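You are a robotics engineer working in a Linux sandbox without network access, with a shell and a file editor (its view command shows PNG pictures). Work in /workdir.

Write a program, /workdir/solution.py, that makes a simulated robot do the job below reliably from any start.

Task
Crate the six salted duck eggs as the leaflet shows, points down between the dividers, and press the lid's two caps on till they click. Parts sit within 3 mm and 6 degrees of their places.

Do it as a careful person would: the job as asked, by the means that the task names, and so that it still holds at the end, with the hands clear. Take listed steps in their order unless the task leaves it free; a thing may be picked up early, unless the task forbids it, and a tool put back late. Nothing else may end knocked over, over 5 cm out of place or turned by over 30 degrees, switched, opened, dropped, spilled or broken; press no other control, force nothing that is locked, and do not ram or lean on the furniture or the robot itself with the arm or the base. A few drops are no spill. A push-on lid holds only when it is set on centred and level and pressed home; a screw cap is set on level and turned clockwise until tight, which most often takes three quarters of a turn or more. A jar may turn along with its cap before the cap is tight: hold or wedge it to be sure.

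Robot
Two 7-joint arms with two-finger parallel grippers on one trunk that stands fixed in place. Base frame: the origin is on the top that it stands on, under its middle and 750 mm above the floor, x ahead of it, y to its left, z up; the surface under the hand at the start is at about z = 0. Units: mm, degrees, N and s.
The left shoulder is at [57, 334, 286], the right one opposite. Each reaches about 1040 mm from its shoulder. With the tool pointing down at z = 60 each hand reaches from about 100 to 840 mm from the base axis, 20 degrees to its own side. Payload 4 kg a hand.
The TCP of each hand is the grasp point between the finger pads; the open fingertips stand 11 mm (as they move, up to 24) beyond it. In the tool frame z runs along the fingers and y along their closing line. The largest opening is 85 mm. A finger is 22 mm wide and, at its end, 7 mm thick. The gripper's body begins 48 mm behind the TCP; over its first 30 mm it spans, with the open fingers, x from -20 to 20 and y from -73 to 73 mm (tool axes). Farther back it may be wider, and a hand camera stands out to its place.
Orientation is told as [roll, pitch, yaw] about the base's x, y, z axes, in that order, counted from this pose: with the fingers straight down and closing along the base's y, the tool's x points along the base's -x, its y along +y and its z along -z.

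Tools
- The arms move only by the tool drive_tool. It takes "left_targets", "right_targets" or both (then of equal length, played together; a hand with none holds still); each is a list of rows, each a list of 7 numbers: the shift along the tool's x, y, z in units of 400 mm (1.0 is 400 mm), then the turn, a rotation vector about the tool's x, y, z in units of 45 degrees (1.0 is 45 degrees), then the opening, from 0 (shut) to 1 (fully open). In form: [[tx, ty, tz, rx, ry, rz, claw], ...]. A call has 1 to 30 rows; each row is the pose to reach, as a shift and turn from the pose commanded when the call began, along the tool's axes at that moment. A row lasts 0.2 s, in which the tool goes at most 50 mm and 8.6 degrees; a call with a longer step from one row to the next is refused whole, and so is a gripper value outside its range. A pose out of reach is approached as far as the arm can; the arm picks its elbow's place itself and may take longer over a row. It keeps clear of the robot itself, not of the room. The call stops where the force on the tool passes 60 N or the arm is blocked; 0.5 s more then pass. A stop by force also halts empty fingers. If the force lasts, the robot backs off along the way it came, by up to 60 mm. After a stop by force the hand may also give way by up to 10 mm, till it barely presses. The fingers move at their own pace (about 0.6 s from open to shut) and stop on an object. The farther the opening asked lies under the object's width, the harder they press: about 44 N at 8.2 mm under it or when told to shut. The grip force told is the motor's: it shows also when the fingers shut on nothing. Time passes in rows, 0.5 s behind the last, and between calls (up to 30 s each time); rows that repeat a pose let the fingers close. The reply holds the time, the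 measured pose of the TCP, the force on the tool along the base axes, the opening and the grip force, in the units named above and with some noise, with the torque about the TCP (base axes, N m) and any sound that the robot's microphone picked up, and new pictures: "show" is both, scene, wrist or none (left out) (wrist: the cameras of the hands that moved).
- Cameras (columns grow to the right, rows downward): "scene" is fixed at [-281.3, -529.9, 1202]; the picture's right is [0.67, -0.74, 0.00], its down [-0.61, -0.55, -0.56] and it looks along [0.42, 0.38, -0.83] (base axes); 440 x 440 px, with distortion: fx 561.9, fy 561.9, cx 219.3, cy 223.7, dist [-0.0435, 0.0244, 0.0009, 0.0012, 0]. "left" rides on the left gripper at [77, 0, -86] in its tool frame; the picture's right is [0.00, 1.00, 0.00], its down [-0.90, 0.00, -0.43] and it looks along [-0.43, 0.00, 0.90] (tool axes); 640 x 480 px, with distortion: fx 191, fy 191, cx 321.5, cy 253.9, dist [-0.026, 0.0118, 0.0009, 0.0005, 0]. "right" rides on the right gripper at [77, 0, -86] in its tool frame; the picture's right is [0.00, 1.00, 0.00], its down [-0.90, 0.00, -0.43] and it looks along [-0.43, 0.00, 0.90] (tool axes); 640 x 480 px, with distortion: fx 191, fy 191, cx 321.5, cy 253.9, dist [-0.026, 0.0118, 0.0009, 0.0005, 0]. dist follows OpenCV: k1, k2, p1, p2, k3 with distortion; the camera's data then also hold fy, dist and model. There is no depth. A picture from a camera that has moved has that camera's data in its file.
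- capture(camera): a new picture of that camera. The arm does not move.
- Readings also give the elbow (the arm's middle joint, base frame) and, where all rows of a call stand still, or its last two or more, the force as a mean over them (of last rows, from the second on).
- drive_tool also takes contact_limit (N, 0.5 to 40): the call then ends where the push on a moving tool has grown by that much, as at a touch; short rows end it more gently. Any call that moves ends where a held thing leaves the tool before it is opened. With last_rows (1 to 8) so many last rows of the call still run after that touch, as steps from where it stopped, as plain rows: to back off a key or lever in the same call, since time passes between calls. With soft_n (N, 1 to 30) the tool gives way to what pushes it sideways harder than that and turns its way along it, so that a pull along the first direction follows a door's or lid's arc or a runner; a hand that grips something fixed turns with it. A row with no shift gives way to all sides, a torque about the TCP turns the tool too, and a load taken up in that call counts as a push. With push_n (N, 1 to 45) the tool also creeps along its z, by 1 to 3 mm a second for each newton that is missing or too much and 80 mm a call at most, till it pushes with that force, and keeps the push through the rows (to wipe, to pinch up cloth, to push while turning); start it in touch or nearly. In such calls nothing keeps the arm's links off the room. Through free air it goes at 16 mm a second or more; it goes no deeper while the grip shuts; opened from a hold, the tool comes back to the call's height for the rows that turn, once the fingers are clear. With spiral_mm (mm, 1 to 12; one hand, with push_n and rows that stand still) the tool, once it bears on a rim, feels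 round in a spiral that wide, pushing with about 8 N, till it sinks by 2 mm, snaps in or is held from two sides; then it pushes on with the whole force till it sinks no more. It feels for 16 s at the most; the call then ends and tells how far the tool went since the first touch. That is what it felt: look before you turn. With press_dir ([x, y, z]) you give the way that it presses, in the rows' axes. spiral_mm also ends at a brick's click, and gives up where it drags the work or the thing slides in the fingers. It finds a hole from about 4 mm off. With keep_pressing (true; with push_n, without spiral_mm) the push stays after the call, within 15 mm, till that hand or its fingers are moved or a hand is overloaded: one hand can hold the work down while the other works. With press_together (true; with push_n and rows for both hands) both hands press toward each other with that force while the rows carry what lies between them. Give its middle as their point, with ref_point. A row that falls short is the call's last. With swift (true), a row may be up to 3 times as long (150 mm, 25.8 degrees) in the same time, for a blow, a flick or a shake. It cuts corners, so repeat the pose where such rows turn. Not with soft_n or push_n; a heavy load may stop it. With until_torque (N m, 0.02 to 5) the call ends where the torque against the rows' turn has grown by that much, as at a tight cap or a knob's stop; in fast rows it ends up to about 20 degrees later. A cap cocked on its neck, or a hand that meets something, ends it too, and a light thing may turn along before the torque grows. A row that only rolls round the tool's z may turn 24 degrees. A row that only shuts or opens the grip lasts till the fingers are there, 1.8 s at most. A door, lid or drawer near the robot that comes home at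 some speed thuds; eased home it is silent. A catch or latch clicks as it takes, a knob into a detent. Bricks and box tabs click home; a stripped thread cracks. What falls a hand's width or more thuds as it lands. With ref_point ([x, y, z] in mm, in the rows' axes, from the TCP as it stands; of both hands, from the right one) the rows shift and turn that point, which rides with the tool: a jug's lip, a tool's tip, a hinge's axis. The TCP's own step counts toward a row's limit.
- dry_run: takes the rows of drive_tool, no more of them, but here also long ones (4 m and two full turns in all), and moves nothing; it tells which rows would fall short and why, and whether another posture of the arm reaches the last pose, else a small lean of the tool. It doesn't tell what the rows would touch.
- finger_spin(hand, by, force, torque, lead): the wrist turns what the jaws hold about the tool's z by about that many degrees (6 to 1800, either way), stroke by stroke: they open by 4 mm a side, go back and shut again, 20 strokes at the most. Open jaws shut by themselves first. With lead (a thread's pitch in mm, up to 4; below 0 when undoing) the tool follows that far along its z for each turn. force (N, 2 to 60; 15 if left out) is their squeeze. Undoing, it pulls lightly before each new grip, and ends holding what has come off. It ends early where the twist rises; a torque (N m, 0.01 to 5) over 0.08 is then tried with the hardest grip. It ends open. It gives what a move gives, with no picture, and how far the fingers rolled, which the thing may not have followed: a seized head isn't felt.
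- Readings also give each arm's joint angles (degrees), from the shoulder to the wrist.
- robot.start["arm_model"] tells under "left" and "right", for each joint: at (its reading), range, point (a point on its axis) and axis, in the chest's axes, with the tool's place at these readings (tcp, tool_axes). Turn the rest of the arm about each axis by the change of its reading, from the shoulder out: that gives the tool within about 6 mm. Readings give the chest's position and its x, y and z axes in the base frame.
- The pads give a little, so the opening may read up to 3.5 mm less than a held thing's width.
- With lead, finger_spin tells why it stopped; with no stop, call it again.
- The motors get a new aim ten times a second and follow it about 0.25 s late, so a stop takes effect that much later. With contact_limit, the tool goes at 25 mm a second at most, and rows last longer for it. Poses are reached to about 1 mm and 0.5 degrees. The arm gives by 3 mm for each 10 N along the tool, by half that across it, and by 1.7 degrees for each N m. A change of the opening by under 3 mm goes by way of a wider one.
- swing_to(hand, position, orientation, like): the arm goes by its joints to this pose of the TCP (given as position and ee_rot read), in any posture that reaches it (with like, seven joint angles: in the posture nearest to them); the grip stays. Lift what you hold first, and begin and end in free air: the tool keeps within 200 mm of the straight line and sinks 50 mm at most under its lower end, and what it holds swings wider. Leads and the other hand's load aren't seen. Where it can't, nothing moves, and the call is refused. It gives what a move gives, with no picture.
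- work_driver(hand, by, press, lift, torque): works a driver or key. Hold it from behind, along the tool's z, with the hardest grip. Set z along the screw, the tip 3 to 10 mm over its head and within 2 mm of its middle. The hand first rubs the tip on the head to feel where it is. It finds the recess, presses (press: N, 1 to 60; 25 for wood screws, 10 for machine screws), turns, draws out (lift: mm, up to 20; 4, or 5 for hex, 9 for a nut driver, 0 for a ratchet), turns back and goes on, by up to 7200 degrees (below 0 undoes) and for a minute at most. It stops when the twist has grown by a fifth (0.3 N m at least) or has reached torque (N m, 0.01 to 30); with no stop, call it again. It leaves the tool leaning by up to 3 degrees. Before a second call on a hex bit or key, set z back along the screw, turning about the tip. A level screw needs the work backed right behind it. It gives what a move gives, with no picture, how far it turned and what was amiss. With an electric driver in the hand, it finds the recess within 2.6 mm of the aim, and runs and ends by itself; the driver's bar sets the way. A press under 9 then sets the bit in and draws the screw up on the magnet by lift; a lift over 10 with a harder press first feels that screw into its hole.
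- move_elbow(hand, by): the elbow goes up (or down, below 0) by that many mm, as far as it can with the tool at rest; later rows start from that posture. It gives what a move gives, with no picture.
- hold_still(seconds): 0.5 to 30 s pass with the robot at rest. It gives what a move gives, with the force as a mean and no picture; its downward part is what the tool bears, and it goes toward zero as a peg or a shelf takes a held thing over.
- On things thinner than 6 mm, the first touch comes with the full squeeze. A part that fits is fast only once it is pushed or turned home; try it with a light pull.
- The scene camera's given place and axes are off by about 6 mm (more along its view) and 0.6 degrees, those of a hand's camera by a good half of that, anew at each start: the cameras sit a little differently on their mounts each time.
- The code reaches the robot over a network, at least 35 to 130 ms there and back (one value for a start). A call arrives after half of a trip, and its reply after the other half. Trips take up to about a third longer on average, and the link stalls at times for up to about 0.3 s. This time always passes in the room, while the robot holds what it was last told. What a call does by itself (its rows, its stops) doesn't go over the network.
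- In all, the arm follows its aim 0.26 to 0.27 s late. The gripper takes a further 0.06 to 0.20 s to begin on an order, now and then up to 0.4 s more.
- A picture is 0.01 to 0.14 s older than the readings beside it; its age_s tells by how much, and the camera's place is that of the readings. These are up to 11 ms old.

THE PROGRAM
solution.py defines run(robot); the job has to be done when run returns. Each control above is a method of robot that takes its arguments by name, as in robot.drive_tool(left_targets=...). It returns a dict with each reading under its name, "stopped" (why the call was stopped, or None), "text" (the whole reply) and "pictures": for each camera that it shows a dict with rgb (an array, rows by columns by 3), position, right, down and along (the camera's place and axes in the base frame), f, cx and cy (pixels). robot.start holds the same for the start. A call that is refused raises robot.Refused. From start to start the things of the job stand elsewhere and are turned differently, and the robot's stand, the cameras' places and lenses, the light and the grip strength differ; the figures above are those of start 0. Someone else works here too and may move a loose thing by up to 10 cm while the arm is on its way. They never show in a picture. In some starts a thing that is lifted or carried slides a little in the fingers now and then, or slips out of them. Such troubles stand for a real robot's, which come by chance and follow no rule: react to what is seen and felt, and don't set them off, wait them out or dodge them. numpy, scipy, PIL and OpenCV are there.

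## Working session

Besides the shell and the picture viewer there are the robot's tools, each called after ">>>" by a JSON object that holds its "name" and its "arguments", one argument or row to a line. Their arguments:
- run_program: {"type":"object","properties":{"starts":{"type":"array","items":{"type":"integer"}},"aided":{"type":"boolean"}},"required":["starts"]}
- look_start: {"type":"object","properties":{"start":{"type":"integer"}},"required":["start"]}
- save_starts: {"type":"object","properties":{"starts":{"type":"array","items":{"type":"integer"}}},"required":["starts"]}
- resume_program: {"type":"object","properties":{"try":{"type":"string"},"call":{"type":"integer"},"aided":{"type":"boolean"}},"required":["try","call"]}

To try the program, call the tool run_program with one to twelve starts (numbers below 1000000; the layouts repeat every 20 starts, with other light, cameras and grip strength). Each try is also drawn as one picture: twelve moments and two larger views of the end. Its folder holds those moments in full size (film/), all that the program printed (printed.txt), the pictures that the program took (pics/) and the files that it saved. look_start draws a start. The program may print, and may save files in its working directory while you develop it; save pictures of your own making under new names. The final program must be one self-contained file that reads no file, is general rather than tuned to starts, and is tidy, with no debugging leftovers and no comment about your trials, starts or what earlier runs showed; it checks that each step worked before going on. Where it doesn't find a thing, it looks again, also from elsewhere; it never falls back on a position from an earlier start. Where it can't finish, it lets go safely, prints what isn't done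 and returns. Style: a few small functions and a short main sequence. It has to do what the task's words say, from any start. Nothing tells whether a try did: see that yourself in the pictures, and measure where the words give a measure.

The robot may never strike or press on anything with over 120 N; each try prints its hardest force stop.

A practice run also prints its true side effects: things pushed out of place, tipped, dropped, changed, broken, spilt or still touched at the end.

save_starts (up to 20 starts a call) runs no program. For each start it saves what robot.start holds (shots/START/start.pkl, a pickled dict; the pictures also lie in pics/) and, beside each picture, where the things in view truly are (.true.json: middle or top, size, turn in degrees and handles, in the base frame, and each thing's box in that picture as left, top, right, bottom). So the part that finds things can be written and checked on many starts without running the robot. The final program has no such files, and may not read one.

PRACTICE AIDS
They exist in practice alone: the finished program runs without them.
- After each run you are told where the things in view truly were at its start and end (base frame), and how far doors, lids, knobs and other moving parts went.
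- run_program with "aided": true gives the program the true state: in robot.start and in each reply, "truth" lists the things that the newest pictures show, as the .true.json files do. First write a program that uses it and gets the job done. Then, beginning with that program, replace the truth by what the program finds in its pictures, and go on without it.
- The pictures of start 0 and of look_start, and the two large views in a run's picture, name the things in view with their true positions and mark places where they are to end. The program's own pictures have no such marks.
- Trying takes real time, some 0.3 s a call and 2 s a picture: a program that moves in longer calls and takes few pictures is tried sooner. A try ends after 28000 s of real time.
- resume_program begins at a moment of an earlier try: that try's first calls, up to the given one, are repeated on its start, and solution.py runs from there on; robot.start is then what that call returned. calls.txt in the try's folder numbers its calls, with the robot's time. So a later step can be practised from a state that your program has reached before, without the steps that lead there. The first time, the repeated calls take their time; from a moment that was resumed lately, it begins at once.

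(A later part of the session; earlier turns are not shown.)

```bash
cd /workdir && wc -l src/*.py && cat src/a_geometry.py src/b_vision.py
```

```text
  207 src/a_geometry.py
  152 src/b_vision.py
  158 src/c_hand.py
  376 src/d_job.py
  893 total
"""Crate six salted duck eggs: long divider, short dividers, eggs, lid, caps.

Every part is located by fitting its edges to the hand cameras' pictures. One hand
works while the other watches from the side. Poses are 4 x 4 matrices; mm, degrees, N.
"""
import itertools
import re
from contextlib import suppress
from dataclasses import dataclass, replace

import cv2
import numpy as np
from scipy import fft, ndimage
from scipy.spatial import ConvexHull
from scipy.spatial.transform import Rotation

inv, norm = np.linalg.inv, np.linalg.norm
BOTH = (-1, 1)


class Trouble(Exception):
    """A step did not work."""


def cheapest(options):
    """Of tuples that begin with their cost, the one that costs least."""
    return min(options, key=lambda option: option[0])


# ---------------------------------------------------------------- poses

def pose(x=0.0, y=0.0, z=0.0, roll=0.0, pitch=0.0, yaw=0.0):
    frame = np.eye(4)
    frame[:3, :3] = Rotation.from_euler("xyz", [roll, pitch, yaw], degrees=True).as_matrix()
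    frame[:3, 3] = x, y, z
    return frame


def numbers(frame):
    """x, y, z, roll, pitch and yaw of a pose."""
    return np.r_[frame[:3, 3], Rotation.from_matrix(frame[:3, :3]).as_euler("xyz", degrees=True)]


def carry(frame, points):
    return np.asarray(points) @ frame[:3, :3].T + frame[:3, 3]


def raised(frame, by):
    return pose(z=by) @ frame


def heading(vector):
    return np.degrees(np.arctan2(vector[1], vector[0]))


def wrap(angle):
    return (angle + 180) % 360 - 180


def unit(vectors):
    return vectors / (norm(vectors, axis=-1, keepdims=True) + 1e-12)


def angle_between(a, b):
    return np.degrees(np.arccos(np.clip(a @ b, -1, 1)))


def tilt(frame):
    return angle_between(frame[:3, 2], (0, 0, 1))


def distance(a, b):
    return norm(a[:3, 3] - b[:3, 3])


# ---------------------------------------------------------------- the parts' shapes

def line(a, b, step=4):
    """Rows of point and direction along a straight edge."""
    a, b = np.array(a, float), np.array(b, float)
    count = max(1, round(norm(b - a) / step))
    return np.array([np.r_[a + (b - a) * (k + 0.5) / count, unit(b - a)] for k in range(count)])


def polygon(corners):
    return np.vstack([line(a, b) for a, b in zip(corners, np.roll(corners, 1, axis=0))])


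def rectangle(x0, x1, y0, y1, z):
    return polygon([(x0, y0, z), (x1, y0, z), (x1, y1, z), (x0, y1, z)])


def circle(x, y, z, radius, count=24):
    a = np.linspace(0, 2 * np.pi, count, endpoint=False)
    return np.c_[x + radius * np.cos(a), y + radius * np.sin(a), z + 0 * a, -np.sin(a), np.cos(a), 0 * a]


def lathe(x, y, heights, radii):
    """Rows of point and outward normal on a body of revolution."""
    out = circle(0, 0, 0, 1, 72)[:, :3]
    return np.vstack([np.c_[(x, y, z) + r * out, unit(dz * out - (0, 0, dr))] for z, r, dz, dr
                      in zip(heights, radii, np.gradient(heights), np.gradient(radii))])


def box(x0, x1, y0, y1, z0, z1):
    return np.array(list(itertools.product((x0, x1), (y0, y1), (z0, z1))), float)


def drum(x, y, z0, z1, radius):
    return np.vstack([circle(x, y, z, radius, 12)[:, :3] for z in (z0, z1)])


class Shape:
    """Convex solids that hide what is behind them, sharp edges, and a smooth skin."""

    def __init__(self, solids, edges=(), skin=()):
        self.pieces, self.corners = (solids, edges, skin), np.vstack(solids)
        self.solids = [np.unique(ConvexHull(s).equations.round(4), axis=0) for s in solids]
        self.edges = np.vstack([np.zeros((0, 6)), *edges])
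        self.skin = np.vstack([np.zeros((0, 6)), *skin])

    def topped(self, other, height):
        """This shape with another one on it, at that height."""
        return Shape(*([*own, *(rows + height * np.eye(rows.shape[1])[2] for rows in added)]
                       for own, added in zip(self.pieces, other.pieces)))

    def outline(self, eye):
        """The edges and the skin's silhouette as seen from eye."""
        sight = unit(self.skin[:, :3] - eye)
        rim = abs((sight * self.skin[:, 3:]).sum(1)) < 0.045
        return np.vstack([self.edges, np.c_[self.skin[rim, :3], np.cross(sight[rim], self.skin[rim, 3:])]])

    def hides(self, eye, points):
        hidden = np.zeros(len(points), bool)
        for planes in self.solids:
            rate = (points - eye) @ planes[:, :3].T + 1e-9
            meet = -(planes[:, :3] @ eye + planes[:, 3] + 0.3) / rate
            hidden |= np.where(rate < 0, meet, 0).max(1) < np.where(rate > 0, meet, 1).min(1)
        return hidden


POST_X, POST_TOP, RIM, SLOT_X = 98, 101, 41, 29
CELLS = [(x, y) for x in (-58, 0, 58) for y in (-29.5, 29.5)]


def crate_shape():
    solids = [box(86 * s, 110 * s, -65, 65, 0, 40.6) for s in BOTH]
    solids += [box(-110, 110, 57 * s, 65 * s, 0, 40.6) for s in BOTH]
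    solids += [drum(POST_X * s, 0, RIM, POST_TOP, 5) for s in BOTH]
    edges = [rectangle(-109.8, 109.8, -64.8, 64.8, 40.6), rectangle(-86.2, 86.2, -57.2, 57.2, 40.6)]
    edges += [circle(x, y, 25.1, 21.5) for x, y in CELLS]
    return Shape(solids, edges, [lathe(POST_X * s, 0, np.arange(46, 97, 4.0), np.full(13, 5.0)) for s in BOTH])


def lid_shape():
    solids, edges = [box(-40, 40, -7, 7, 45, 70), box(-87, 87, -8, 8, 40, 45)], []
    for s in BOTH:
        solids += [box(-108.6, 108.6, 18.2 * s, 43.7 * s, 40, 45), drum(POST_X * s, 0, 0, 46, 12),
                   box(87.2 * s, 108.6 * s, -64.7, 64.7, -3, 39.7)]
        edges += [rectangle(-108.6, 108.6, 18.2 * s, 43.7 * s, 45), line((-86, 7.9 * s, 45), (86, 7.9 * s, 45)),
                  circle(POST_X * s, 0, 46.2, 12), circle(POST_X * s, 0, 46.2, 5.5)]
        for t in BOTH:
            edges.append(polygon([(x * s, 64.7 * t, z) for x, z in ((87.2, 0), (108.6, 0), (108.6, 39.7), (87.2, 39.7))]))
            edges += [line((x * s, 45 * t, 39.7), (x * s, 64.7 * t, 39.7)) for x in (87.2, 108.6)]
            edges += [line((x * s, 12 * t, 0), (x * s, 64.7 * t, 0)) for x in (87.2, 108.6)]
    return Shape(solids, edges)


def divider_shape(half, notches, side):
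    """A plate about its middle, notched half way from above (side 1) or from below (-1)."""
    notch = [(-4.6, 18.7), (-2.7, 16.7), (-2.7, -1), (2.7, -1), (2.7, 16.7), (4.6, 18.7)]
    profile = [(half, 18.7), (half, -18.7), (-half, -18.7), (-half, 18.7)] + [(n + x, z) for n in notches for x, z in notch]
    edges = [polygon([(x, 1.8 * s, z * side) for x, z in profile]) for s in BOTH]
    edges += [line((x, -1, z * side), (x, 1, z * side), 0.5) for x, z in profile if abs(z) > 18]
    stops = [-half] + [n + 2.7 * s for n in notches for s in BOTH] + [half]
    teeth = [box(a, b, -1.9, 1.9, -16.7, 16.7) for a, b in zip(stops[::2], stops[1::2])]
    return Shape([box(-half, half, -1.9, 1.9, -18.7 * side, -side)] + teeth, edges)


def egg_shape():
    """An egg about its middle, point down."""
    t = -np.cos(np.linspace(0, np.pi, 49))
    skin = lathe(0, 0, 31 * t, 22.35 * np.sqrt(1 - t * t) * (1 + 0.14 * t))
    return Shape([skin.reshape(49, 72, 6)[::6, ::6, :3].reshape(-1, 3)], skin=[skin[144:-144]])


def cap_shape():
    """A cap about its middle, without its shallow dome."""
    edges = [circle(0, 0, z, radius, 48) for z, radius in ((8, 11.4), (-10, 11.4), (-10, 5.3))]
    return Shape([drum(0, 0, -10, 8, 11.4)], edges, [lathe(0, 0, np.arange(-9, 8, 2.0), np.full(9, 11.4))])


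def fingertip(gap):
    """How far the fingertips stand beyond the TCP."""
    return np.interp(gap, [0, 23, 45, 60, 85], [24, 24, 21.7, 18.6, 11])


def gripper_shape(gap):
    half, tip = gap / 2, fingertip(gap)
    solids = [box(-18, 18, -22, 22, 49, 80), box(-33, 33, -38, 38, 76, 320)]
    for s in BOTH:
        solids.append(box(-12.5, 12.5, (half - 0.5) * s, (half + 10) * s, -tip - 1.5, 40 - tip))
        solids.append(np.vstack([box(-9, 9, (half + 6) * s, (half + 15) * s, 14 - tip, 30 - tip),
                                 box(-20, 20, (half - 0.5) * s, (half + 32) * s, 40 - tip, 60 - tip),
                                 box(-20, 20, 6 * s, 50 * s, 72, 90)]))
    return Shape(solids)


# ---------------------------------------------------------------- seeing

CELL = 2.5
TABLE = np.mgrid[60:620:CELL, -600:600:CELL].transpose(1, 2, 0)


class View:
    """A picture, its camera's pose, and the (shape, pose) pairs of the hands that block it."""

    def __init__(self, picture, mount, hands):
        self.picture, self.hands = picture, hands
        self.camera = pose(*picture["position"])
        axes = np.transpose([picture[key] for key in ("right", "down", "along")])
        self.camera[:3, :3] = Rotation.from_matrix(axes).as_matrix()
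        self.camera = self.camera @ mount
        self.rgb = cv2.GaussianBlur(np.float32(picture["rgb"]), (0, 0), 0.8)
        grey = self.rgb.mean(2, keepdims=True)
        self.vivid = (2 * self.rgb - grey) * (120 / max(20, np.percentile(grey, 75)))

    def project(self, points):
        """Pixels of base-frame points; what is behind the camera lands outside the picture."""
        local = carry(inv(self.camera), points)
        x, y = (np.clip(local[..., k] / np.maximum(local[..., 2], 1e-3), -3, 3) for k in (0, 1))
        lens, r = self.picture, x * x + y * y
        k1, k2, p1, p2, k3 = lens.get("dist", np.zeros(5))
        gain = 1 + r * (k1 + r * (k2 + r * k3))
        x, y = x * gain + 2 * p1 * x * y + p2 * (r + 2 * x * x), y * gain + p1 * (r + 2 * y * y) + 2 * p2 * x * y
        return np.stack([lens["f"] * x + lens["cx"], lens.get("fy", lens["f"]) * y + lens["cy"]], -1)

    def shows(self, points, blockers=()):
        pixels = self.project(points)
        seen = ((pixels > 4) & (pixels < np.array(self.rgb.shape[1::-1]) - 5)).all(1)
        for shape, frame in [*self.hands, *blockers]:
            back = inv(frame)
            seen[seen] = ~shape.hides(carry(back, self.camera[:3, 3]), carry(back, points[seen]))
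        return seen

    def plan(self, image, height):
        """The image laid flat on the level plane at that height, and where it is valid."""
        points = np.dstack([TABLE, np.full(TABLE.shape[:2], height)])
        seen = self.shows(points[::4, ::4].reshape(-1, 3)).reshape(points[::4, ::4, 0].shape)
        return sample(image, self.project(points)), np.kron(ndimage.binary_erosion(seen), np.ones((4, 4)))

    def edge_peaks(self, pixels, normals, offsets):
        """Strength, 0 to 1, of the edges that cross each normal at each offset."""
        tangents = normals[:, None, ::-1] * (1, -1)
        spots = pixels[:, None] + normals[:, None] * offsets[:, None]

        def slope(step, side):
            return norm(sum(sample(self.vivid, spots + k * side + step) - sample(self.vivid, spots + k * side - step)
                            for k in (-1, 0, 1)), axis=2) / 3

        across, along = slope(0.75 * normals[:, None], tangents), slope(0.75 * tangents, normals[:, None])
        strength = np.maximum(across - 1.5 * along, 0) ** 2
        peak = across >= ndimage.maximum_filter1d(across, 7, axis=1, mode="constant", cval=np.inf)
        return peak * strength / (strength + 36)


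def sample(image, pixels):
    return cv2.remap(image, np.float32(pixels), None, cv2.INTER_CUBIC, borderMode=cv2.BORDER_REPLICATE)


def edge_evidence(view, shape, frame, pivot, blockers, offsets):
    """For each visible outline point: the edges near it, and how far it moves across itself
    for a step of the thing about pivot (six columns) and of the camera (six more)."""
    outline = shape.outline(carry(inv(frame), view.camera[:3, 3]))
    outline = outline[view.shows(carry(frame, outline[:, :3]), [(shape, frame), *blockers])]
    if len(outline) == 0:
        return np.zeros((0, len(offsets))), np.zeros((0, 12))
    points = carry(frame, outline[:, :3])
    pixels = view.project(points)
    normals = unit(view.project(carry(frame, outline[:, :3] + 0.1 * outline[:, 3:])) - pixels)[:, ::-1] * (1, -1)
    steps = [about @ pose(*step) @ inv(about) for about, size in ((pivot, 0.01), (view.camera, -0.01))
             for step in np.eye(6) * size]
    rates = [((view.project(carry(step, points)) - pixels) * normals).sum(1) * 100 for step in steps]
    return view.edge_peaks(pixels, normals, offsets), np.transpose(rates)


def best_step(peaks, rates, offsets, spread, moved):
    """The step that lays the outline on the most edges: random trials, then least squares."""
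    trials = np.random.default_rng(0).normal(size=(1500, 12)) * spread * np.linspace(0, 1.2, 1500)[:, None]
    blurred = ndimage.gaussian_filter1d(ndimage.maximum_filter1d(peaks, 5, axis=1), 3, axis=1, mode="constant")
    bins = np.clip(np.rint((trials @ rates.T - offsets[0]) * 4), 0, len(offsets) - 1).astype(int)
    step = trials[blurred[np.arange(len(peaks)), bins].sum(1).argmax()]
    for width in (2, 1.5, 1, 1, 0.7, 0.7, 0.7):
        nearness = peaks * np.exp(-0.5 * ((offsets - (rates @ step)[:, None]) / width) ** 2)
        weight, scaled = nearness.max(1), rates * spread
        pull = scaled.T @ (weight * offsets[nearness.argmax(1)]) - moved / np.maximum(spread, 1e-9)
        step = spread * np.linalg.solve(scaled.T * weight @ scaled + np.eye(12), pull)
    return step, weight.sum() / max(len(weight), 25)


def fit(views, shape, frame, spread, blockers=(), pivot=None, camera_spread=(0,) * 6):
    """Refine a pose that is unsure by spread (about pivot). Returns the pose, the share of the
    outline that lies on edges, and the correction that was made to the views' cameras."""
    spread, moved, mount = np.r_[spread, camera_spread], np.zeros(12), np.eye(4)
    pivot = frame if pivot is None else pivot
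    for reach in (14, 5, 3):
        offsets = np.arange(-reach, reach + 0.1, 0.25)
        evidence = [edge_evidence(view, shape, frame, pivot, blockers, offsets) for view in views]
        step, score = best_step(*map(np.vstack, zip(*evidence)), offsets, spread, moved)
        moved += step
        frame, pivot = pivot @ pose(*step[:6]) @ inv(pivot) @ frame, pivot @ pose(*step[:6])
        mount = mount @ pose(*step[6:])
        for view in views:
            view.camera = view.camera @ pose(*step[6:])
    return frame, score, mount


def summits(scores, count):
    """Indices of the highest local maxima of a map of the table."""
    cells = np.argwhere((scores == ndimage.maximum_filter(scores, 7)) & (scores > 0))
    return sorted(map(tuple, cells), key=lambda cell: -scores[cell])[:count]


def search_edges(view, shape, rest, top):
    """Likely poses of a thing that rests at that height, from the level edges of its top."""
    plan, valid = view.plan(view.vivid, rest + top)
    dx, dy = np.gradient(cv2.GaussianBlur(plan, (0, 0), 0.8), axis=(0, 1))
    field = ((dx + 1j * dy) ** 2).sum(2)
    spectrum = fft.fft2(np.complex64(field * valid / (abs(field) + 60)))
    edges = shape.edges[(abs(shape.edges[:, 2] - top) < 2) & (abs(shape.edges[:, 5]) < 0.1)]
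    places, ways = edges[:, :2] @ (1, 1j) / CELL, edges[:, 3:5] @ (1, 1j)
    yaws, scores = np.arange(-180, 0, 2.5), []
    for turn in np.exp(1j * np.radians(yaws)):
        stencil, cells = np.zeros_like(spectrum), np.round(places * turn)
        stencil[cells.real.astype(int), cells.imag.astype(int)] = -(ways * turn) ** 2
        scores.append(fft.ifft2(spectrum * fft.fft2(stencil).conj()).real)
    best = np.argmax(scores, 0)
    return [pose(*TABLE[cell], rest, yaw=yaws[best[cell]]) for cell in summits(np.max(scores, 0), 4)]


def search_colour(view, shape, rest, tint):
    """Likely poses of a thing that rests at that height: patches that stand out in that
    mix of red, green and blue, and keep its size over several thresholds."""
    length, width, tall = np.ptp(shape.corners, axis=0)
    paring = 0.35 * (width - 3)  # this parts round things that touch
    image = np.float32(np.log(view.rgb + 4) @ tint)
    plans, valid = np.stack([view.plan(image, rest + min(0.36 * tall, 15) * s) for s in (-1, 0, 1)], 1)
    plan = ndimage.grey_closing(np.where(valid, plans, image.max()).min(0), 4)
    votes, yaws = np.zeros((2, *plan.shape))
    for level in np.arange(np.percentile(plans[valid > 0], 70) + 0.15, image.max(), 0.06):
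        cores = ndimage.distance_transform_edt(plan > level) * CELL > paring
        for contour in cv2.findContours(np.uint8(cores).T.copy(), cv2.RETR_LIST, cv2.CHAIN_APPROX_NONE)[0]:
            (x, y), (a, b), yaw = cv2.minAreaRect(contour)
            fits = np.allclose(np.sort((a, b)) * CELL + 2 * paring, (width, length), atol=13)
            if fits and cv2.contourArea(contour, oriented=True) <= 0:
                votes[round(x), round(y)] += 1
                yaws[round(x), round(y)] = yaw + 90 * (a < b)
    support = ndimage.gaussian_filter(votes, 2) * (votes > 0) - 0.1
    return [pose(*TABLE[cell], rest, yaw=yaws[cell]) for cell in summits(support, 12)]
```

```bash
cd /workdir && cat src/c_hand.py
```

```text
# ---------------------------------------------------------------- moving

TOOL = np.diag([-1.0, 1, -1, 1])
CAMERA, WRIST = (-77, 0, 86), (0, 0, 309)
FAR_X = 500
BODY = [(0, 0, -20), (0, 0, 50), CAMERA, (0, 0, 120), (0, 0, 210), WRIST]


def between(a, b, share, turn_share=None):
    """The pose that lies that share of the way from a to b."""
    turn = Rotation.from_matrix(b[:3, :3] @ a[:3, :3].T).as_rotvec()
    frame = a + share * (b - a)
    frame[:3, :3] = Rotation.from_rotvec(turn * (turn_share or share)).as_matrix() @ a[:3, :3]
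    return frame


def turn_between(a, b):
    return np.degrees(Rotation.from_matrix(b[:3, :3] @ a[:3, :3].T).magnitude())


class Hand:
    """One arm. Its frame lies at the TCP: z up the wrist, y along the closing line, the camera at -x."""

    def __init__(self, robot, name, side):
        self.robot, self.name, self.side, self.other = robot, name, side, None
        self.shoulder, self.mount = np.array([60, 330 * side, 286]), np.eye(4)
        self.load, self.source, self.sounds = None, None, []
        self.read(robot.start)
        self.aim, self.opening = self.frame, 85

    def read(self, reply):
        self.reply, self.gap = reply, reply[self.name + "_finger_gap"]
        self.frame = pose(*reply[self.name + "_position"], *reply[self.name + "_ee_rot"])
        self.sounds += re.findall(r"\b(?:snap|click|pop)\b", reply["text"])

    def drive(self, path, options):
        rows = [np.r_[s[:3, 3] / 400, Rotation.from_matrix(s[:3, :3]).as_rotvec(degrees=True) / 45,
                      self.opening / 85].tolist() for s in TOOL @ inv(self.aim) @ path @ TOOL]
        self.read(self.robot.drive_tool(**{self.name + "_targets": rows}, **options))
        short, askew = distance(path[-1], self.frame), turn_between(path[-1], self.frame)
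        there = not self.reply["stopped"] and short < 12 and askew < 4
        self.aim = between(path[-1], self.frame, 0.5 if there and short < 5 else 1, 0.2 if askew < 1.5 else 1)
        return there

    def move(self, *stops, step=40, **options):
        """Go through these poses in straight lines; tells whether the last one was reached."""
        path = []
        for a, b in zip((self.aim, *stops), stops):
            count = 1 + int(max(distance(a, b) / step, turn_between(a, b) / 8))
            path += [between(a, b, (k + 1) / count) for k in range(count)]
        return all(self.drive(path[k:k + 30], options) for k in range(0, len(path), 30))

    def grip(self, opening):
        self.opening = np.clip(opening, 0, 85)
        self.move(self.aim, self.aim)

    def rise(self, by, **options):
        return self.move(raised(self.aim, by), **options)

    def holds(self):
        return self.gap > 1.5 and self.reply[self.name + "_finger_force"] > 2

    def clicked(self):
        return self.sounds[-1:] in (["snap"], ["click"])

    def reach(self, frame):
        return norm(carry(frame, WRIST) - self.shoulder)

    def easy_yaw(self, frame):
        """The yaw that leaves the last joint in the middle of its range."""
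        return heading(carry(frame, WRIST) - self.shoulder) + 180

    def twist(self, frame):
        return wrap(numbers(frame)[5] - self.easy_yaw(frame))

    def strain(self, frame):
        """Near 0 for an easy pose; it grows toward the arm's limits and toward the other arm's shoulder."""
        reach, twist, room = self.reach(frame), abs(self.twist(frame)), norm(frame[:2, 3] - self.other.shoulder[:2])
        limits = (300 - reach) / 35, (272 - reach) / 8, (reach - 670) / 16, (twist - 110) / 50, (185 - room) / 13
        return max(0, *limits) ** 2 + twist / 1000

    def eased(self, frame, least=295):
        """The pose, shifted outward if the wrist would be too near the shoulder."""
        while self.reach(frame) < least:
            frame = pose(*3 * unit(frame[:2, 3] - self.shoulder[:2])) @ frame
        return frame

    def travel(self, target, height=160):
        """Up, across at that height or more (upright in the middle of a wide turn), and warily down to target."""
        start, end = (np.r_[numbers(f)[:5], self.easy_yaw(f) + self.twist(f)] for f in (self.aim, target))
        start[2], end[2] = max(start[2], height), max(end[2], height)
        stops = np.linspace(start, end, 2 + int(max(abs(end - start) / (80, 80, 80, 15, 15, 15))))
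        for stop in stops:
            roll, pitch = stop[3:5] * min(80, abs(stop[5] - start[5]), abs(stop[5] - end[5])) / 80
            stop[2:5] += np.hypot(roll, pitch), -roll, -pitch
        least = min(295, self.reach(pose(*start)), self.reach(pose(*end)))
        across = self.move(*(self.eased(pose(*stop), least) for stop in stops))
        if not across or (target[2, 3] < height and not self.move(target, step=5, contact_limit=6)):
            raise Trouble(f"the {self.name} hand was stopped on its way")

    def swing(self, frame, last_joint=0):
        """Go there in the elbow-up posture, from which the whole table is within the joints' ranges."""
        place = numbers(frame).tolist()
        self.read(self.robot.swing_to(hand=self.name, position=place[:3], orientation=place[3:],
                                      like=[0, 10, 0, 120, 0, 55, last_joint]))
        self.aim = self.frame
        if distance(frame, self.frame) > 5 or turn_between(frame, self.frame) > 2:
            raise Trouble(f"the {self.name} arm did not reach its working posture")

    def get_ready(self):
        self.move(pose(360, 330 * self.side, 200))
        self.robot.move_elbow(hand=self.name, by=200)
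        self.swing(pose(360, 330 * self.side, 200, yaw=90 * self.side), 90)

    def station(self, frame):
        """Go to a place in free air, and unwind the arm there if it has wound up."""
        self.travel(frame, frame[2, 3])
        if abs(self.reply[self.name + "_joint angles"][2]) > 50:
            self.swing(frame)

    def make_way(self, *places):
        """Wait on this hand's own side, clear of the other hand and of these places."""
        out = max(self.side * place[1, 3] for place in (self.other.frame, *places))
        spot = pose(380, self.side * max(330, out + 300), 200, yaw=180)
        if distance(spot, self.frame) > 20:
            self.station(spot)

    def watch(self, work, slant):
        """Come as close as will do to the other hand's pose, to see it at that angle to its closing line."""
        def option(bearing, turn, lean, away):
            near = pose(*work[:2, 3], min(work[2, 3] + 35 + away, 215), yaw=bearing * self.side)
            near = near @ pose(150 + away, pitch=lean) @ pose(yaw=turn)
            aside, body = pose(0, 60 * self.side, 40) @ near, carry(near, BODY)
            room = min(norm(body[:, None] - carry(work, BODY), axis=2).min() - 160, FAR_X - body[:3, 0].max(), 0)
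            sight = 90 - abs(angle_between(unit(carry(near, CAMERA)[:2] - work[:2, 3]), work[:2, 1]) - 90)
            flaws = room / 30, (sight - slant) / 50, (abs(turn) - 70) / 40, away / 80
            return 3 * max(self.strain(near), self.strain(aside)) + norm(flaws) ** 2, near, aside

        choices = itertools.product(range(0, 120, 15), (-70, -45, 45, 70, 95), (0, 18), (0, 40))
        _, near, aside = cheapest(itertools.starmap(option, choices))
        self.opening = 10
        with suppress(Trouble):
            self.travel(aside)
            self.move(near)

    def look_round(self, place, beyond):
        """Pictures of a place from three sides, with the fingers that far beyond it."""
        self.other.make_way(place)
        views, self.opening = [], 85
        for twist in (-90, 0, 90):
            self.travel(self.eased(pose(*place[:2, 3], 150, yaw=self.easy_yaw(place) + twist) @ pose(beyond)), 150)
            views.append(self.look())
        return views

    def look(self):
        picture = self.robot.capture(camera=self.name)["pictures"][self.name]
        return View(picture, self.mount, [(gripper_shape(hand.gap), hand.frame) for hand in (self, self.other)])
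```

```bash
cd /workdir && cat src/d_job.py; cat dev/hooks.py; cat dev/B dev/S dev/L
```

```text
# ---------------------------------------------------------------- the parts

def grips(centre, rise, length):
    """Hand poses in a part's frame, upright and leaning about centre; a leaning fingertip needs to rise."""
    return [pose(z=rise * np.sin(np.radians(lean))) @ pose(*centre, pitch=lean) @ pose(z=length)
            for lean in range(0, 45, 5)]


def end_first(half):
    """A divider's way into its slots: one end, then the other."""
    slope = pose(z=-19, pitch=np.degrees(3.7 / half)) @ pose(z=19)
    return [pose(x, 0, z) @ slope for x, z in ((-1.5, 44), (-1.5, 30), (2, 30), (2, 23))] + [pose(0.5, 0, 19)]


@dataclass(eq=False)
class Kind:
    name: str
    shape: Shape
    rest: float                  # height of its frame where it is laid out
    least: float                 # least share of its outline that has to be seen
    top: float = None            # it is sought by the edges at this height ...
    tint: tuple = None           # ... or by this colour
    seats: list = None           # its places, in the crate's frame
    width: float = 0             # between the fingers
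    grips: list = None
    turns: tuple = (0, 180)      # yaws at which it may be picked up
    seatings: tuple = (0, 180)   # yaws at which it may be put in
    way: list = None             # poses on the way down to its seat
    slant: float = 0             # the watching camera's angle to the closing line
    swing: float = 4             # how far it may have turned in the fingers
    pushes: tuple = (8, 12, 16)  # the forces with which it is pushed down, one after another
    drop: float = 0              # it is let go this high over its seat


ANY_YAW = range(0, 360, 15)
CRATE = Kind("crate", crate_shape(), 0, 0.55, top=40.6)
LONG = Kind("long divider", divider_shape(84.6, (-SLOT_X, SLOT_X), 1), 29, 0.38, tint=(0, 0, -0.7),
            seats=[pose(z=30)], width=4, grips=grips((0, 0, 0), 11, 24), way=end_first(85))
SHORT = replace(LONG, name="short divider", shape=divider_shape(55.6, (0,), -1),
                seats=[pose(SLOT_X * s, 0, 30, yaw=90) for s in BOTH],
                grips=grips((18, 0, 0), 11, 24), way=end_first(56))
EGG = Kind("egg", egg_shape(), 40, 0.45, tint=(-5, 5, 0),
           seats=[pose(x, y, 43.2, yaw=np.copysign(45, -x * y)) for x, y in CELLS],
           width=45, grips=grips((0, 0, -4), 10, 21.7), turns=ANY_YAW,
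           way=[pose(z=42)], slant=65, swing=0, pushes=(2.5,), drop=12)
LID = Kind("lid", lid_shape(), 8, 0.55, top=45, seats=[pose(z=RIM)],
           width=14, grips=grips((0, 0, 47), 11, 24), way=[pose(z=68)])
CAP = Kind("cap", cap_shape(), 18, 0.45, tint=(1.3, -2.6, 1.3),
           seats=[pose(POST_X * s, 0, POST_TOP - 3) for s in BOTH],
           width=23, grips=grips((0, 0, 2), 7, 16), turns=ANY_YAW, seatings=ANY_YAW,
           way=[pose(z=22)], slant=65, swing=2, pushes=(18, 26, 36))
SHUT_CRATE = replace(CRATE, shape=CRATE.shape.topped(LID.shape, RIM), least=0.45, top=RIM + LID.top)
STEPS = [kind for kind in (LONG, SHORT, EGG, LID, CAP) for _ in kind.seats]


def sight(view, kind, rough=False):
    """The poses of all things of this kind in a picture, the clearest first; rough if the camera's height is unsure."""
    search, found = search_colour if kind.tint else search_edges, []
    fits = [fit([view], kind.shape, guess, (3, 3, 3 * rough, 0, 0, 2)) for error in ((-9, 0, 9) if rough else (0,))
            for guess in search(view, kind.shape, kind.rest + error, kind.tint or kind.top)]
    for frame, score, _ in sorted(fits, key=lambda f: -f[1]):
        if score > kind.least and all(distance(frame, other) > 20 for other in found):
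            found.append(frame)
    return found


def locate(views, kind, guess, spread, blockers=(), pivot=None):
    frame, score, _ = fit(views, kind.shape, guess, spread, blockers, pivot)
    if score < kind.least:
        raise Trouble(f"the {kind.name} is not where it was expected")
    return frame


def locate_fallen(views, kind, guess):
    """The pose of a part that lies near guess, any way up."""
    def settle(frame):
        for spread in np.outer((6, 4, 3, 2, 1), (1, 1, 1, sway, sway, 3)):
            frame, score, _ = fit(views, kind.shape, frame, spread, pivot=pose(*frame[:3, 3]))
        return 1 - score, frame

    sway = 0 if kind is CAP else 3
    ways = [pose(), pose(roll=180), *(pose(pitch=90, yaw=yaw) for yaw in range(0, 360, 45))]
    return locate(views, replace(kind, least=0.55), cheapest(settle(guess @ way) for way in ways)[1], (0,) * 6)


def easiest(hand, place, yaws, grip):
    """Of a part's equivalent poses the one that is easiest to hold by this grip, after its cost."""
    def cost(frame):
        crossing = max(0, -hand.side * frame[1, 2])
        return hand.strain(frame) + (2 * crossing) ** 2

    return cheapest((cost(place @ pose(yaw=yaw) @ grip), place @ pose(yaw=yaw)) for yaw in yaws)


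def within(frame, other, half_x, half_y):
    return (abs(numbers(inv(frame) @ other)[:2]) < (half_x, half_y)).all()


def clear_turns(kind, part, obstacles):
    """The yaws at which the fewest obstacles are in the fingers' way."""
    clashes = [sum(within(part @ pose(yaw=turn), other, 30, 50) for other in obstacles) for turn in kind.turns]
    return [turn for turn, count in zip(kind.turns, clashes) if count == min(clashes)]


# ---------------------------------------------------------------- the job

class Packer:
    """The two hands, and what they know of the crate."""

    def __init__(self, robot):
        self.errors = (Trouble, robot.Refused)
        self.hands = self.left, self.right = Hand(robot, "left", 1), Hand(robot, "right", -1)
        self.left.other, self.right.other = self.right, self.left
        self.crate, self.crate_kind, self.packed = None, CRATE, []
        self.worker, self.seat, self.snags, self.nests = self.right, None, [], {}

    def persist(self, action, *arguments, tries=6):
        for tries_left in reversed(range(tries)):
            try:
                return action(*arguments)
            except self.errors as trouble:
                if not tries_left:
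                    raise
                print(f"Trying again: {trouble}")

    def find(self, hand, kind, rough=False):
        """Look for the crate, or for parts outside it, from one vantage after another."""
        for x, y, pitch in ((300, 0, -12), (370, 0, 0), (250, -110, -10), (300, 110, -8), (260, 0, -15)):
            vantage = pose(x, hand.side * (y + (290 if kind.seats else 40)), 230, pitch=pitch, yaw=180)
            hand.other.make_way(vantage)
            hand.station(vantage)
            view = hand.look()
            covers = [self.crate, *(sight(view, LID) if kind in (LONG, SHORT) else ())] if kind.seats else []
            found = [part for part in sight(view, kind, rough) if not any(within(c, part, 120, 75) for c in covers)]
            if found:
                return found
        raise Trouble(f"no {kind.name} is to be seen")

    def calibrate(self, hand):
        """See the crate from three sides: that tells both its place and how the camera sits on the hand."""
        views = hand.look_round(self.find(hand, CRATE, True)[0], 30)
        seen = [sight(view, CRATE, True) for view in views]
        if not all(seen):
            raise Trouble("the crate is not where it was expected")
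        system = np.vstack([np.c_[-view.camera[:3, :3], np.eye(3, 2)] for view in views])
        *shift, x, y = np.linalg.lstsq(system, np.concatenate([poses[0][:3, 3] for poses in seen]), rcond=None)[0]
        for view in views:
            view.camera = view.camera @ pose(*shift)
        self.crate, score, rest = fit(views, CRATE.shape, pose(x, y, yaw=numbers(seen[1][0])[5]), (1, 1, 0, 0, 0, 1),
                                      camera_spread=(1.5, 1.5, 1.5, 0.4, 0.4, 0.4))
        if score < 0.75:
            raise Trouble("the three views of the crate do not agree")
        hand.mount = hand.mount @ pose(*shift) @ rest

    def find_crate(self, hand):
        """Seek the crate anew; of its two equivalent poses keep the one that it had."""
        found = self.find(hand, self.crate_kind)[0]
        self.crate = min(found, found @ pose(yaw=180), key=lambda frame: turn_between(frame, self.crate))

    @property
    def goal(self):
        return self.crate @ self.seat

    def contents(self):
        return [(kind.shape, self.crate @ seat) for kind, seat in self.packed]

    def inspect(self, *blockers):
        """Take a picture with each hand, update the crate's pose from both, and align each of them with it."""
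        views, shape, blockers = [hand.look() for hand in self.hands], self.crate_kind.shape, [*self.contents(), *blockers]
        crate = fit(views, shape, self.crate, (2, 2, 0, 0, 0, 1), blockers)[0]
        for view in views:
            fit([view], shape, crate, (0,) * 6, blockers, camera_spread=(0.4, 0.4, 0.4, 0.1, 0.1, 0.1))
        self.crate = locate(views, self.crate_kind, crate, (0,) * 6, blockers)
        return views

    def scout(self, kind):
        return self.left if kind is EGG else self.right

    def choose(self, kind):
        """Find a part and settle its seat and its hand; returns its pose and the grip with the least strain."""
        scout = self.scout(kind)
        part, *others = self.find(scout, kind)
        turns = clear_turns(kind, part, others + self.snags)
        free = [seat for seat in kind.seats if all(distance(seat, taken) > 1 for _, taken in self.packed)]
        free.sort(key=lambda seat: -scout.reach(self.crate @ seat))
        nearer = sum(scout.reach(other) < scout.reach(part) for other in others)
        self.seat = free[min(nearer, len(free) - 1)]  # the most cramped parts get the roomiest seats

        def option(hand, grip):
            cost, turned = easiest(hand, part, turns, grip)
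            cost += easiest(hand, self.goal, kind.seatings, grip)[0]
            return cost + tilt(grip) / 20 + (hand is not scout), hand, turned, grip

        _, self.worker, part, grip = cheapest(option(hand, grip) for hand in self.hands for grip in kind.grips)
        return part, grip

    def pick(self, kind, part, grip):
        hand = self.worker
        hand.other.make_way(part)
        hand.opening = kind.width + 20
        hand.travel(raised(part @ grip, 50))
        part = locate([hand.look()], kind, part, (3, 3, 0, 0, 0, 1.5), pivot=pose(*part[:3, 3]))
        hand.opening = kind.width + 13
        hand.move(raised(part @ grip, 30), part @ grip, step=5, contact_limit=4)
        if distance(hand.frame, part @ grip) > 4:
            self.snags.append(part @ pose(y=45))
            raise Trouble(f"the fingers met something by the {kind.name}")
        part = locate([hand.look()], kind, part, (1, 1, 0, 0, 0, 1), pivot=pose(*part[:3, 3]))
        self.nests[kind] = max(part, self.nests.get(kind, part), key=self.scout(kind).reach)
        hand.grip(kind.width - 9)
        hand.load, hand.source = inv(grip), part
        hand.load[:3, 3] = carry(inv(hand.frame), part[:3, 3]) * (1, 0, 1)
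        if not (abs(hand.gap - kind.width) < 4.5 and hand.rise(40, step=10) and hand.holds()):
            hand.grip(max(hand.gap, kind.width) + 20)
            self.snags.append(part @ pose(y=45))
            raise Trouble(f"the {kind.name} is not in the fingers")

    def lower(self, kind):
        """Take the load along its way, then push it down ever harder; tells whether it has come home."""
        def height():
            return (hand.frame @ hand.load - self.goal)[2, 3] - kind.drop

        hand = self.worker
        stops = [self.goal @ stop @ inv(hand.load) for stop in (*kind.way, pose(z=kind.drop + 4))]
        hand.sounds.clear()
        if hand.move(stops[0]) and hand.move(*stops, step=3, contact_limit=8):
            hand.move(stops[-1])
        for force in kind.pushes:
            if -4 < height() < 11 and hand.holds():
                hand.rise(-height() - 0.7 * force, step=1, contact_limit=force)
                if height() < 3.5 and hand.holds() and (kind is not CAP or hand.clicked()):
                    return True
        return False

    def insert(self, kind):
        """Bring a part down into a seat; it is still held at the end."""
        self.worker.other.make_way()
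        if self.worker.holds():
            self.find_crate(self.worker.other)
        else:
            self.pick(kind, *self.choose(kind))
        hand = self.worker
        self.seat = inv(self.crate) @ easiest(hand, self.goal, kind.seatings, inv(hand.load))[1]
        hover = raised(self.goal @ kind.way[0] @ inv(hand.load), 5)
        hand.other.make_way(hover)
        hand.travel(hover, 190 if kind is LID else 175)
        hand.other.watch(hover, kind.slant)
        held = hand.frame @ hand.load
        hand.load = inv(hand.frame) @ locate(self.inspect((kind.shape, held)), replace(kind, least=0.35), held,
                                             (3, 1, 3, 0, kind.swing, 0), pivot=hand.frame @ pose(z=-15))
        if not self.lower(kind):
            hand.rise(hover[2, 3] - hand.aim[2, 3], step=10)
            raise Trouble(f"the {kind.name} did not go home")

    def check(self, kind):
        """Rise a little and tell how the part sits, in the frame of its seat."""
        self.worker.rise(20)
        views = self.inspect((kind.shape, self.goal))
        spread = (0, 0, 0, 8, 8, 0) if kind is EGG else (1, 1, 2, 1, 2, 1)
        blockers = [(CRATE.shape, self.crate), *self.contents()]
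        offset = inv(self.goal) @ locate(views, kind, self.goal, spread, blockers, pivot=raised(self.goal, -10))
        if kind is not EGG and (norm(offset[:3, 3]) > 3 or tilt(offset) > 6):
            raise Trouble(f"the {kind.name} does not sit right")
        return offset

    def release(self, kind):
        self.worker.grip(kind.width + 5)
        self.worker.rise(35, step=20)
        return self.persist(self.check, kind)

    def straighten(self, offset):
        """Turn a leaning egg upright in its cell, by 12 degrees at most, from a grip that leans half as far."""
        hand, share = self.worker, min(1, 12 / tilt(offset))
        half, whole = (self.goal @ between(np.eye(4), offset, 1, turn) for turn in (share / 2, share))
        grip = min(EGG.grips, key=lambda g: hand.strain(self.goal @ g) + tilt(g) / 20)
        grip = raised(half @ grip, 11.3 + 0.55 * tilt(half))  # the fingertips stay over the dividers
        hand.move(raised(grip, 30))
        hand.move(raised(grip, 25), grip, step=3, contact_limit=4)
        hand.grip(EGG.width - 9)
        hand.load = inv(hand.frame) @ whole
        hand.rise(6)
        self.lower(replace(EGG, way=[pose(z=7)], drop=0))

    def put_back(self):
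        """Set down what is held where it came from, or where it first touches on its way down."""
        hand = self.worker
        if hand.holds():
            place = raised(hand.source @ inv(hand.load), -3)
            hand.other.make_way(place)
            hand.travel(raised(place, 191 - place[2, 3]), 190)
            hand.move(place, step=3, contact_limit=3)
            hand.grip(hand.gap + 10)

    def pick_fallen(self, kind, part, twist):
        """Grip a part so that it can be put back where its kind was laid out, more upright by up to 65 degrees.
        A twisted grip is for one that lies against an obstacle, and only serves to move it."""
        def option(slant, yaw):
            lean = max(0, heading(part[2, 2::-2]) - slant)
            grip = pose(pitch=lean) @ kind.grips[0] @ pose(z=-4 if twist else 3, yaw=yaw)
            return hand.strain(part @ grip) - slant / 10, lean, grip

        hand, part = self.worker, max((part @ pose(yaw=turn) for turn in kind.turns), key=lambda frame: frame[2, 0])
        ways = [(0, twist), (0, twist + 180)] if twist else [(slant, 0) for slant in range(20, -40, -10)]
        cost, lean, grip = cheapest(itertools.starmap(option, ways))
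        if cost > 8 or tilt(part @ grip) > 35:
            raise Trouble(f"the {kind.name} cannot be gripped as it lies")
        width = np.ptp(kind.shape.corners @ grip[:3, 1]) if twist else kind.width
        self.pick(replace(kind, width=width), part, grip)
        rest = pose(pitch=-lean) if twist else pose(z=-12, pitch=min(0, 45 - lean)) @ pose(z=12)
        hand.source = easiest(hand, self.nests[kind], kind.turns, rest @ grip)[1] @ rest

    def restore(self, kind):
        """Seek the part nearest to where its kind was laid out. If it has fallen, pick it up and tell so."""
        self.worker = self.scout(kind)
        guesses = self.find(self.worker, replace(kind, least=0.25), True)[:4]
        guesses.sort(key=lambda frame: distance(frame, self.nests[kind]))
        for twist, guess in itertools.product((0, 90, 45, -45) if kind in (EGG, CAP) else (0,), guesses):
            with suppress(Trouble):
                part = locate_fallen(self.worker.look_round(guess, -25), kind, guess)
                fallen = tilt(part) > 15 or abs(part[2, 3] - kind.rest) > 3
                if fallen:
                    self.pick_fallen(kind, part, twist)
                return fallen
        raise Trouble(f"no {kind.name} lies where it can be picked up")

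    def deliver(self, kind):
        """Insert a part. Where that keeps failing, lay it out afresh for the next try."""
        self.put_back()
        try:
            self.persist(self.insert, kind, tries=4)
        except self.errors:
            for _ in range(8):
                self.persist(self.put_back)
                if not (kind in self.nests and self.restore(kind)):
                    break
            raise

    def pack(self, kind):
        self.persist(self.deliver, kind)
        offset = self.release(kind)
        for _ in range(5):
            if kind is EGG and tilt(offset) > 3.5:
                self.straighten(offset)
                offset = self.release(kind)
        if tilt(offset) > 6:
            raise Trouble(f"the {kind.name} does not stand upright")
        self.packed.append((kind, self.seat))
        self.snags.clear()
        if kind is LID:
            self.crate_kind = SHUT_CRATE

    def withdraw(self):
        """Put back what is still held, and take the hands clear."""
        self.put_back()
        self.worker.other.make_way()
        self.worker.make_way()


def run(robot):
    packer = Packer(robot)
    try:
        for hand in packer.hands:
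            packer.persist(hand.get_ready)
        for hand in packer.hands:
            packer.persist(packer.calibrate, hand)
        for kind in STEPS:
            packer.pack(kind)
        print("The crate is packed and both caps have clicked.")
    except packer.errors as trouble:
        print(f"Stopped: {trouble}. Not done:", ", ".join(kind.name for kind in STEPS[len(packer.packed):]))
    try:
        packer.persist(packer.withdraw)
    except packer.errors as trouble:
        print(f"The hands are not clear: {trouble}")

# ================= dev hooks
import pickle, os, warnings; warnings.simplefilter("ignore")
np.set_printoptions(precision=1, suppress=True, linewidth=200)
class Spy:
    def __init__(s, robot):
        s.r, s.start, s.Refused, s.n = robot, robot.start, robot.Refused, 0
        s.truth = robot.start.get("truth"); s.f = open("log.txt", "w"); s.known = set(); s.note(robot.start, quiet=True)
    def note(s, r, quiet=False):
        if r.get("truth"): r["truth"] = [t for t in r["truth"] if "tilt" in t]
        for t in r.get("truth") or []:
            key = (t["name"], tuple(t["centre"]), t["tilt"], t["yaw"] if "egg" != t["name"][-3:] and "cap" not in t["name"] else 0)
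            if key not in s.known:
                new = not quiet and not any(k[0] == key[0] and norm(np.subtract(k[1], key[1])) < 6 for k in s.known)
                free = all(r[h + "_finger_force"] < 4 or r[h + "_finger_gap"] < 1 or norm(np.subtract(r[h + "_position"], key[1])) > 60 for h in ("left", "right") if h + "_position" in r)
                s.known.add(key); s.log("      TRUE", *key, "MOVED@%d" % s.n if new and free else "")
        if r.get("truth"): s.truth = r["truth"]
    def log(s, *a): print(*a, file=s.f, flush=True)
    def __getattr__(s, name):
        def call(**kw):
            try: r = getattr(s.r, name)(**kw)
            except s.r.Refused as e:
                s.log("REFUSED", name, e); raise
            s.n += 1
            h = kw.get("hand") or kw.get("camera") or ("left" if "left_targets" in kw else "right")
            if name in ("capture", "dry_run"): s.log(s.n, name, h); s.note(r); return r
            extra = [l for l in r["text"].split("\n") if l and not l.startswith(("left_", "right_", "chest", "t:")) and "joints allow" not in l]
            extra = [e.replace("the force on the tool changed by as much as was asked; the commanded pose now lies on the row's line, as far along as the tool got", "TOUCH") for e in extra]
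            s.log(s.n, name[:5], h[0], r["t"], {k: (len(v) if k.endswith("targets") else v) for k, v in kw.items() if k not in ("hand", "position", "orientation", "like") and not k.endswith("targets")} or "",
                  r[h + "_position"], r[h + "_ee_rot"], "F", r[h + "_contact_force"], "g", r[h + "_finger_gap"], r[h + "_finger_force"], "j", [int(a) for a in r[h + "_joint angles"]], *extra)
            s.note(r)
            if r.get("truth") and r[h + "_finger_force"] > 4 and r[h + "_finger_gap"] > 1:
                H = pose(*r[h + "_position"], *r[h + "_ee_rot"])
                t = min((t for t in r["truth"] if "board" not in t["name"] and "crate" not in t["name"]), key=lambda t: norm(carry(H, (0, 0, -25)) - t["centre"]))
                s.log("      INHAND", t["name"], carry(inv(H), t["centre"]), t["tilt"])
            return r
        return call
SPY = []
def log(*a): SPY[0].log("   ", *a)
_look = Hand.look
def look(self):
    v = _look(self)
    p = dict(v.picture); p["rgb"] = cv2.imencode(".png", p["rgb"])[1]
    pickle.dump(dict(picture=p, mount=self.mount, hands=[(h.gap, h.frame) for h in (self, self.other)], truth=SPY[0].truth), open(f"v{SPY[0].n:03d}_{self.name}.pkl", "wb"))
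    return v
Hand.look = look
_fit = fit
def fit(views, shape, frame, spread, *a, **k):
    out = _fit(views, shape, frame, spread, *a, **k)
    if not (len(views) == 1 and "camera_spread" in k): log("fit", len(views), np.ptp(shape.corners, axis=0).round().astype(int), numbers(out[0]), "d", numbers(inv(frame) @ out[0]), "score %.2f" % out[1])
    return out
_print = print
def print(*a, **k):
    if "file" in k or "Trying" not in a[0]: _print(*a, **k)
    if "file" not in k: log("PRINT", *a)
_pack = Packer.pack
def pack(self, kind):
    log("=====", kind.name); _pack(self, kind)
Packer.pack = pack
_lower = Packer.lower
def lower(self, kind):
    hand = self.worker; goal = self.goal; log("held", hand.name, numbers(hand.load)); r = _lower(self, kind)
    log("lowered %s%s%.0f:%.1f" % ("" if r else "!", hand.name[0], tilt(hand.load), (hand.frame @ hand.load - goal)[2, 3])); return r
Packer.lower = lower
_check = Packer.check
def check(self, kind):
    o = _check(self, kind); seat = self.seat; extra = ()
    if SPY[0].truth:
        t = min(SPY[0].truth, key=lambda t: norm((self.crate @ seat)[:3, 3] - t['centre']) + 999 * (not t['name'].endswith(kind.name))); extra = ('true', carry(inv(self.crate @ seat), t['centre']), t['tilt'])
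    log('RESULT', kind.name, numbers(o), 'tilt %.1f' % tilt(o), *extra); return o
Packer.check = check
_run = run
def run(robot):
    SPY.append(Spy(robot))
    _run(SPY[0])
    T = SPY[0].truth or []
    for c in (t for t in T if t["name"] == "egg crate"):
        C = pose(*c["centre"][:2], yaw=c["yaw"]); out = []
        for kind, seat in [(k, s) for k in (LONG, SHORT, EGG, LID, CAP) for s in k.seats]:
            P = (C @ seat)[:3, 3] + (0, 0, 35 * (kind is LID))
            t = min(T, key=lambda t: norm(P - t['centre']) + 999 * (not t['name'].endswith(kind.name))); out.append("%.0f/%d" % (norm(P - t["centre"]), t["tilt"]))
        log("FINAL", *out)
#!/bin/bash
cd /workdir; cat src/*.py $* dev/hooks.py > solution.py; python3 -c "import solution"
#!/usr/bin/env python3
"summary of runs: S RUNNO"
import sys,re,glob,numpy as np
for d in sys.argv[1:]:
  for f in sorted(glob.glob(f'/workdir/runs/{int(d):03d}_*/log.txt')):
    L=[l.rstrip() for l in open(f)]; o=f.split('/')[3]
    for h in 'lr':
        J=np.array([eval(re.search(r' j (\[[^]]*\])',l).group(1)) for l in L if re.match(r'\d+ drive '+h,l)][1:] or [[0]*7])
        o+=' | '+' '.join('j%d %d'%(k+1,abs(J[:,k]).max()) for k in (0,3,6))+' sw%d'%sum(bool(re.match(r'\d+ swing '+h,l)) for l in L)
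    print(o,'| tilts',' '.join(re.search(r'tilt (\S+)',l).group(1)+('/'+l.split()[-1] if 'true' in l else '') for l in L if 'RESULT egg' in l),'| low',' '.join(l.split()[-1] for l in L if 'lowered' in l))
    last=''
    for l in L:
        s=re.sub(r'F \[[^]]*\]|hand out of reach, approached as far as the arm can|; the commanded pose is now the measured one|\(1 is at the shoulder\)','',l).strip()
        if l[:1].isdigit(): last=l.split()[0]
        if re.search('left the tool|thud|pop|leant|REFUSED|passed its|blocked',l) or ('out of reach' in l and 'move_' not in l): print('  ',s[:230])
        if 'FINAL' in l: print('  ',s)
        if 'PRINT' in l and 'packed' not in l: print('   @'+last,s[6:100])
#!/bin/bash
sed -n "/^$2 /,/^$3 /p" /workdir/runs/$1/log.txt | sed -E "${J:-s/ j \[[^]]*\]//}" | sed -E 's/stops so far: [0-9]+, the hardest at [0-9]+ N//; s/; the commanded pose is now the measured one//' | sed -E "s,\{.contact_limit.: ([0-9.]+)\},cl\1,; s,stopped in row,row," | cut -c1-${W:-170} | grep -v -E "capture|INHAND|${X:-zzz}"
```

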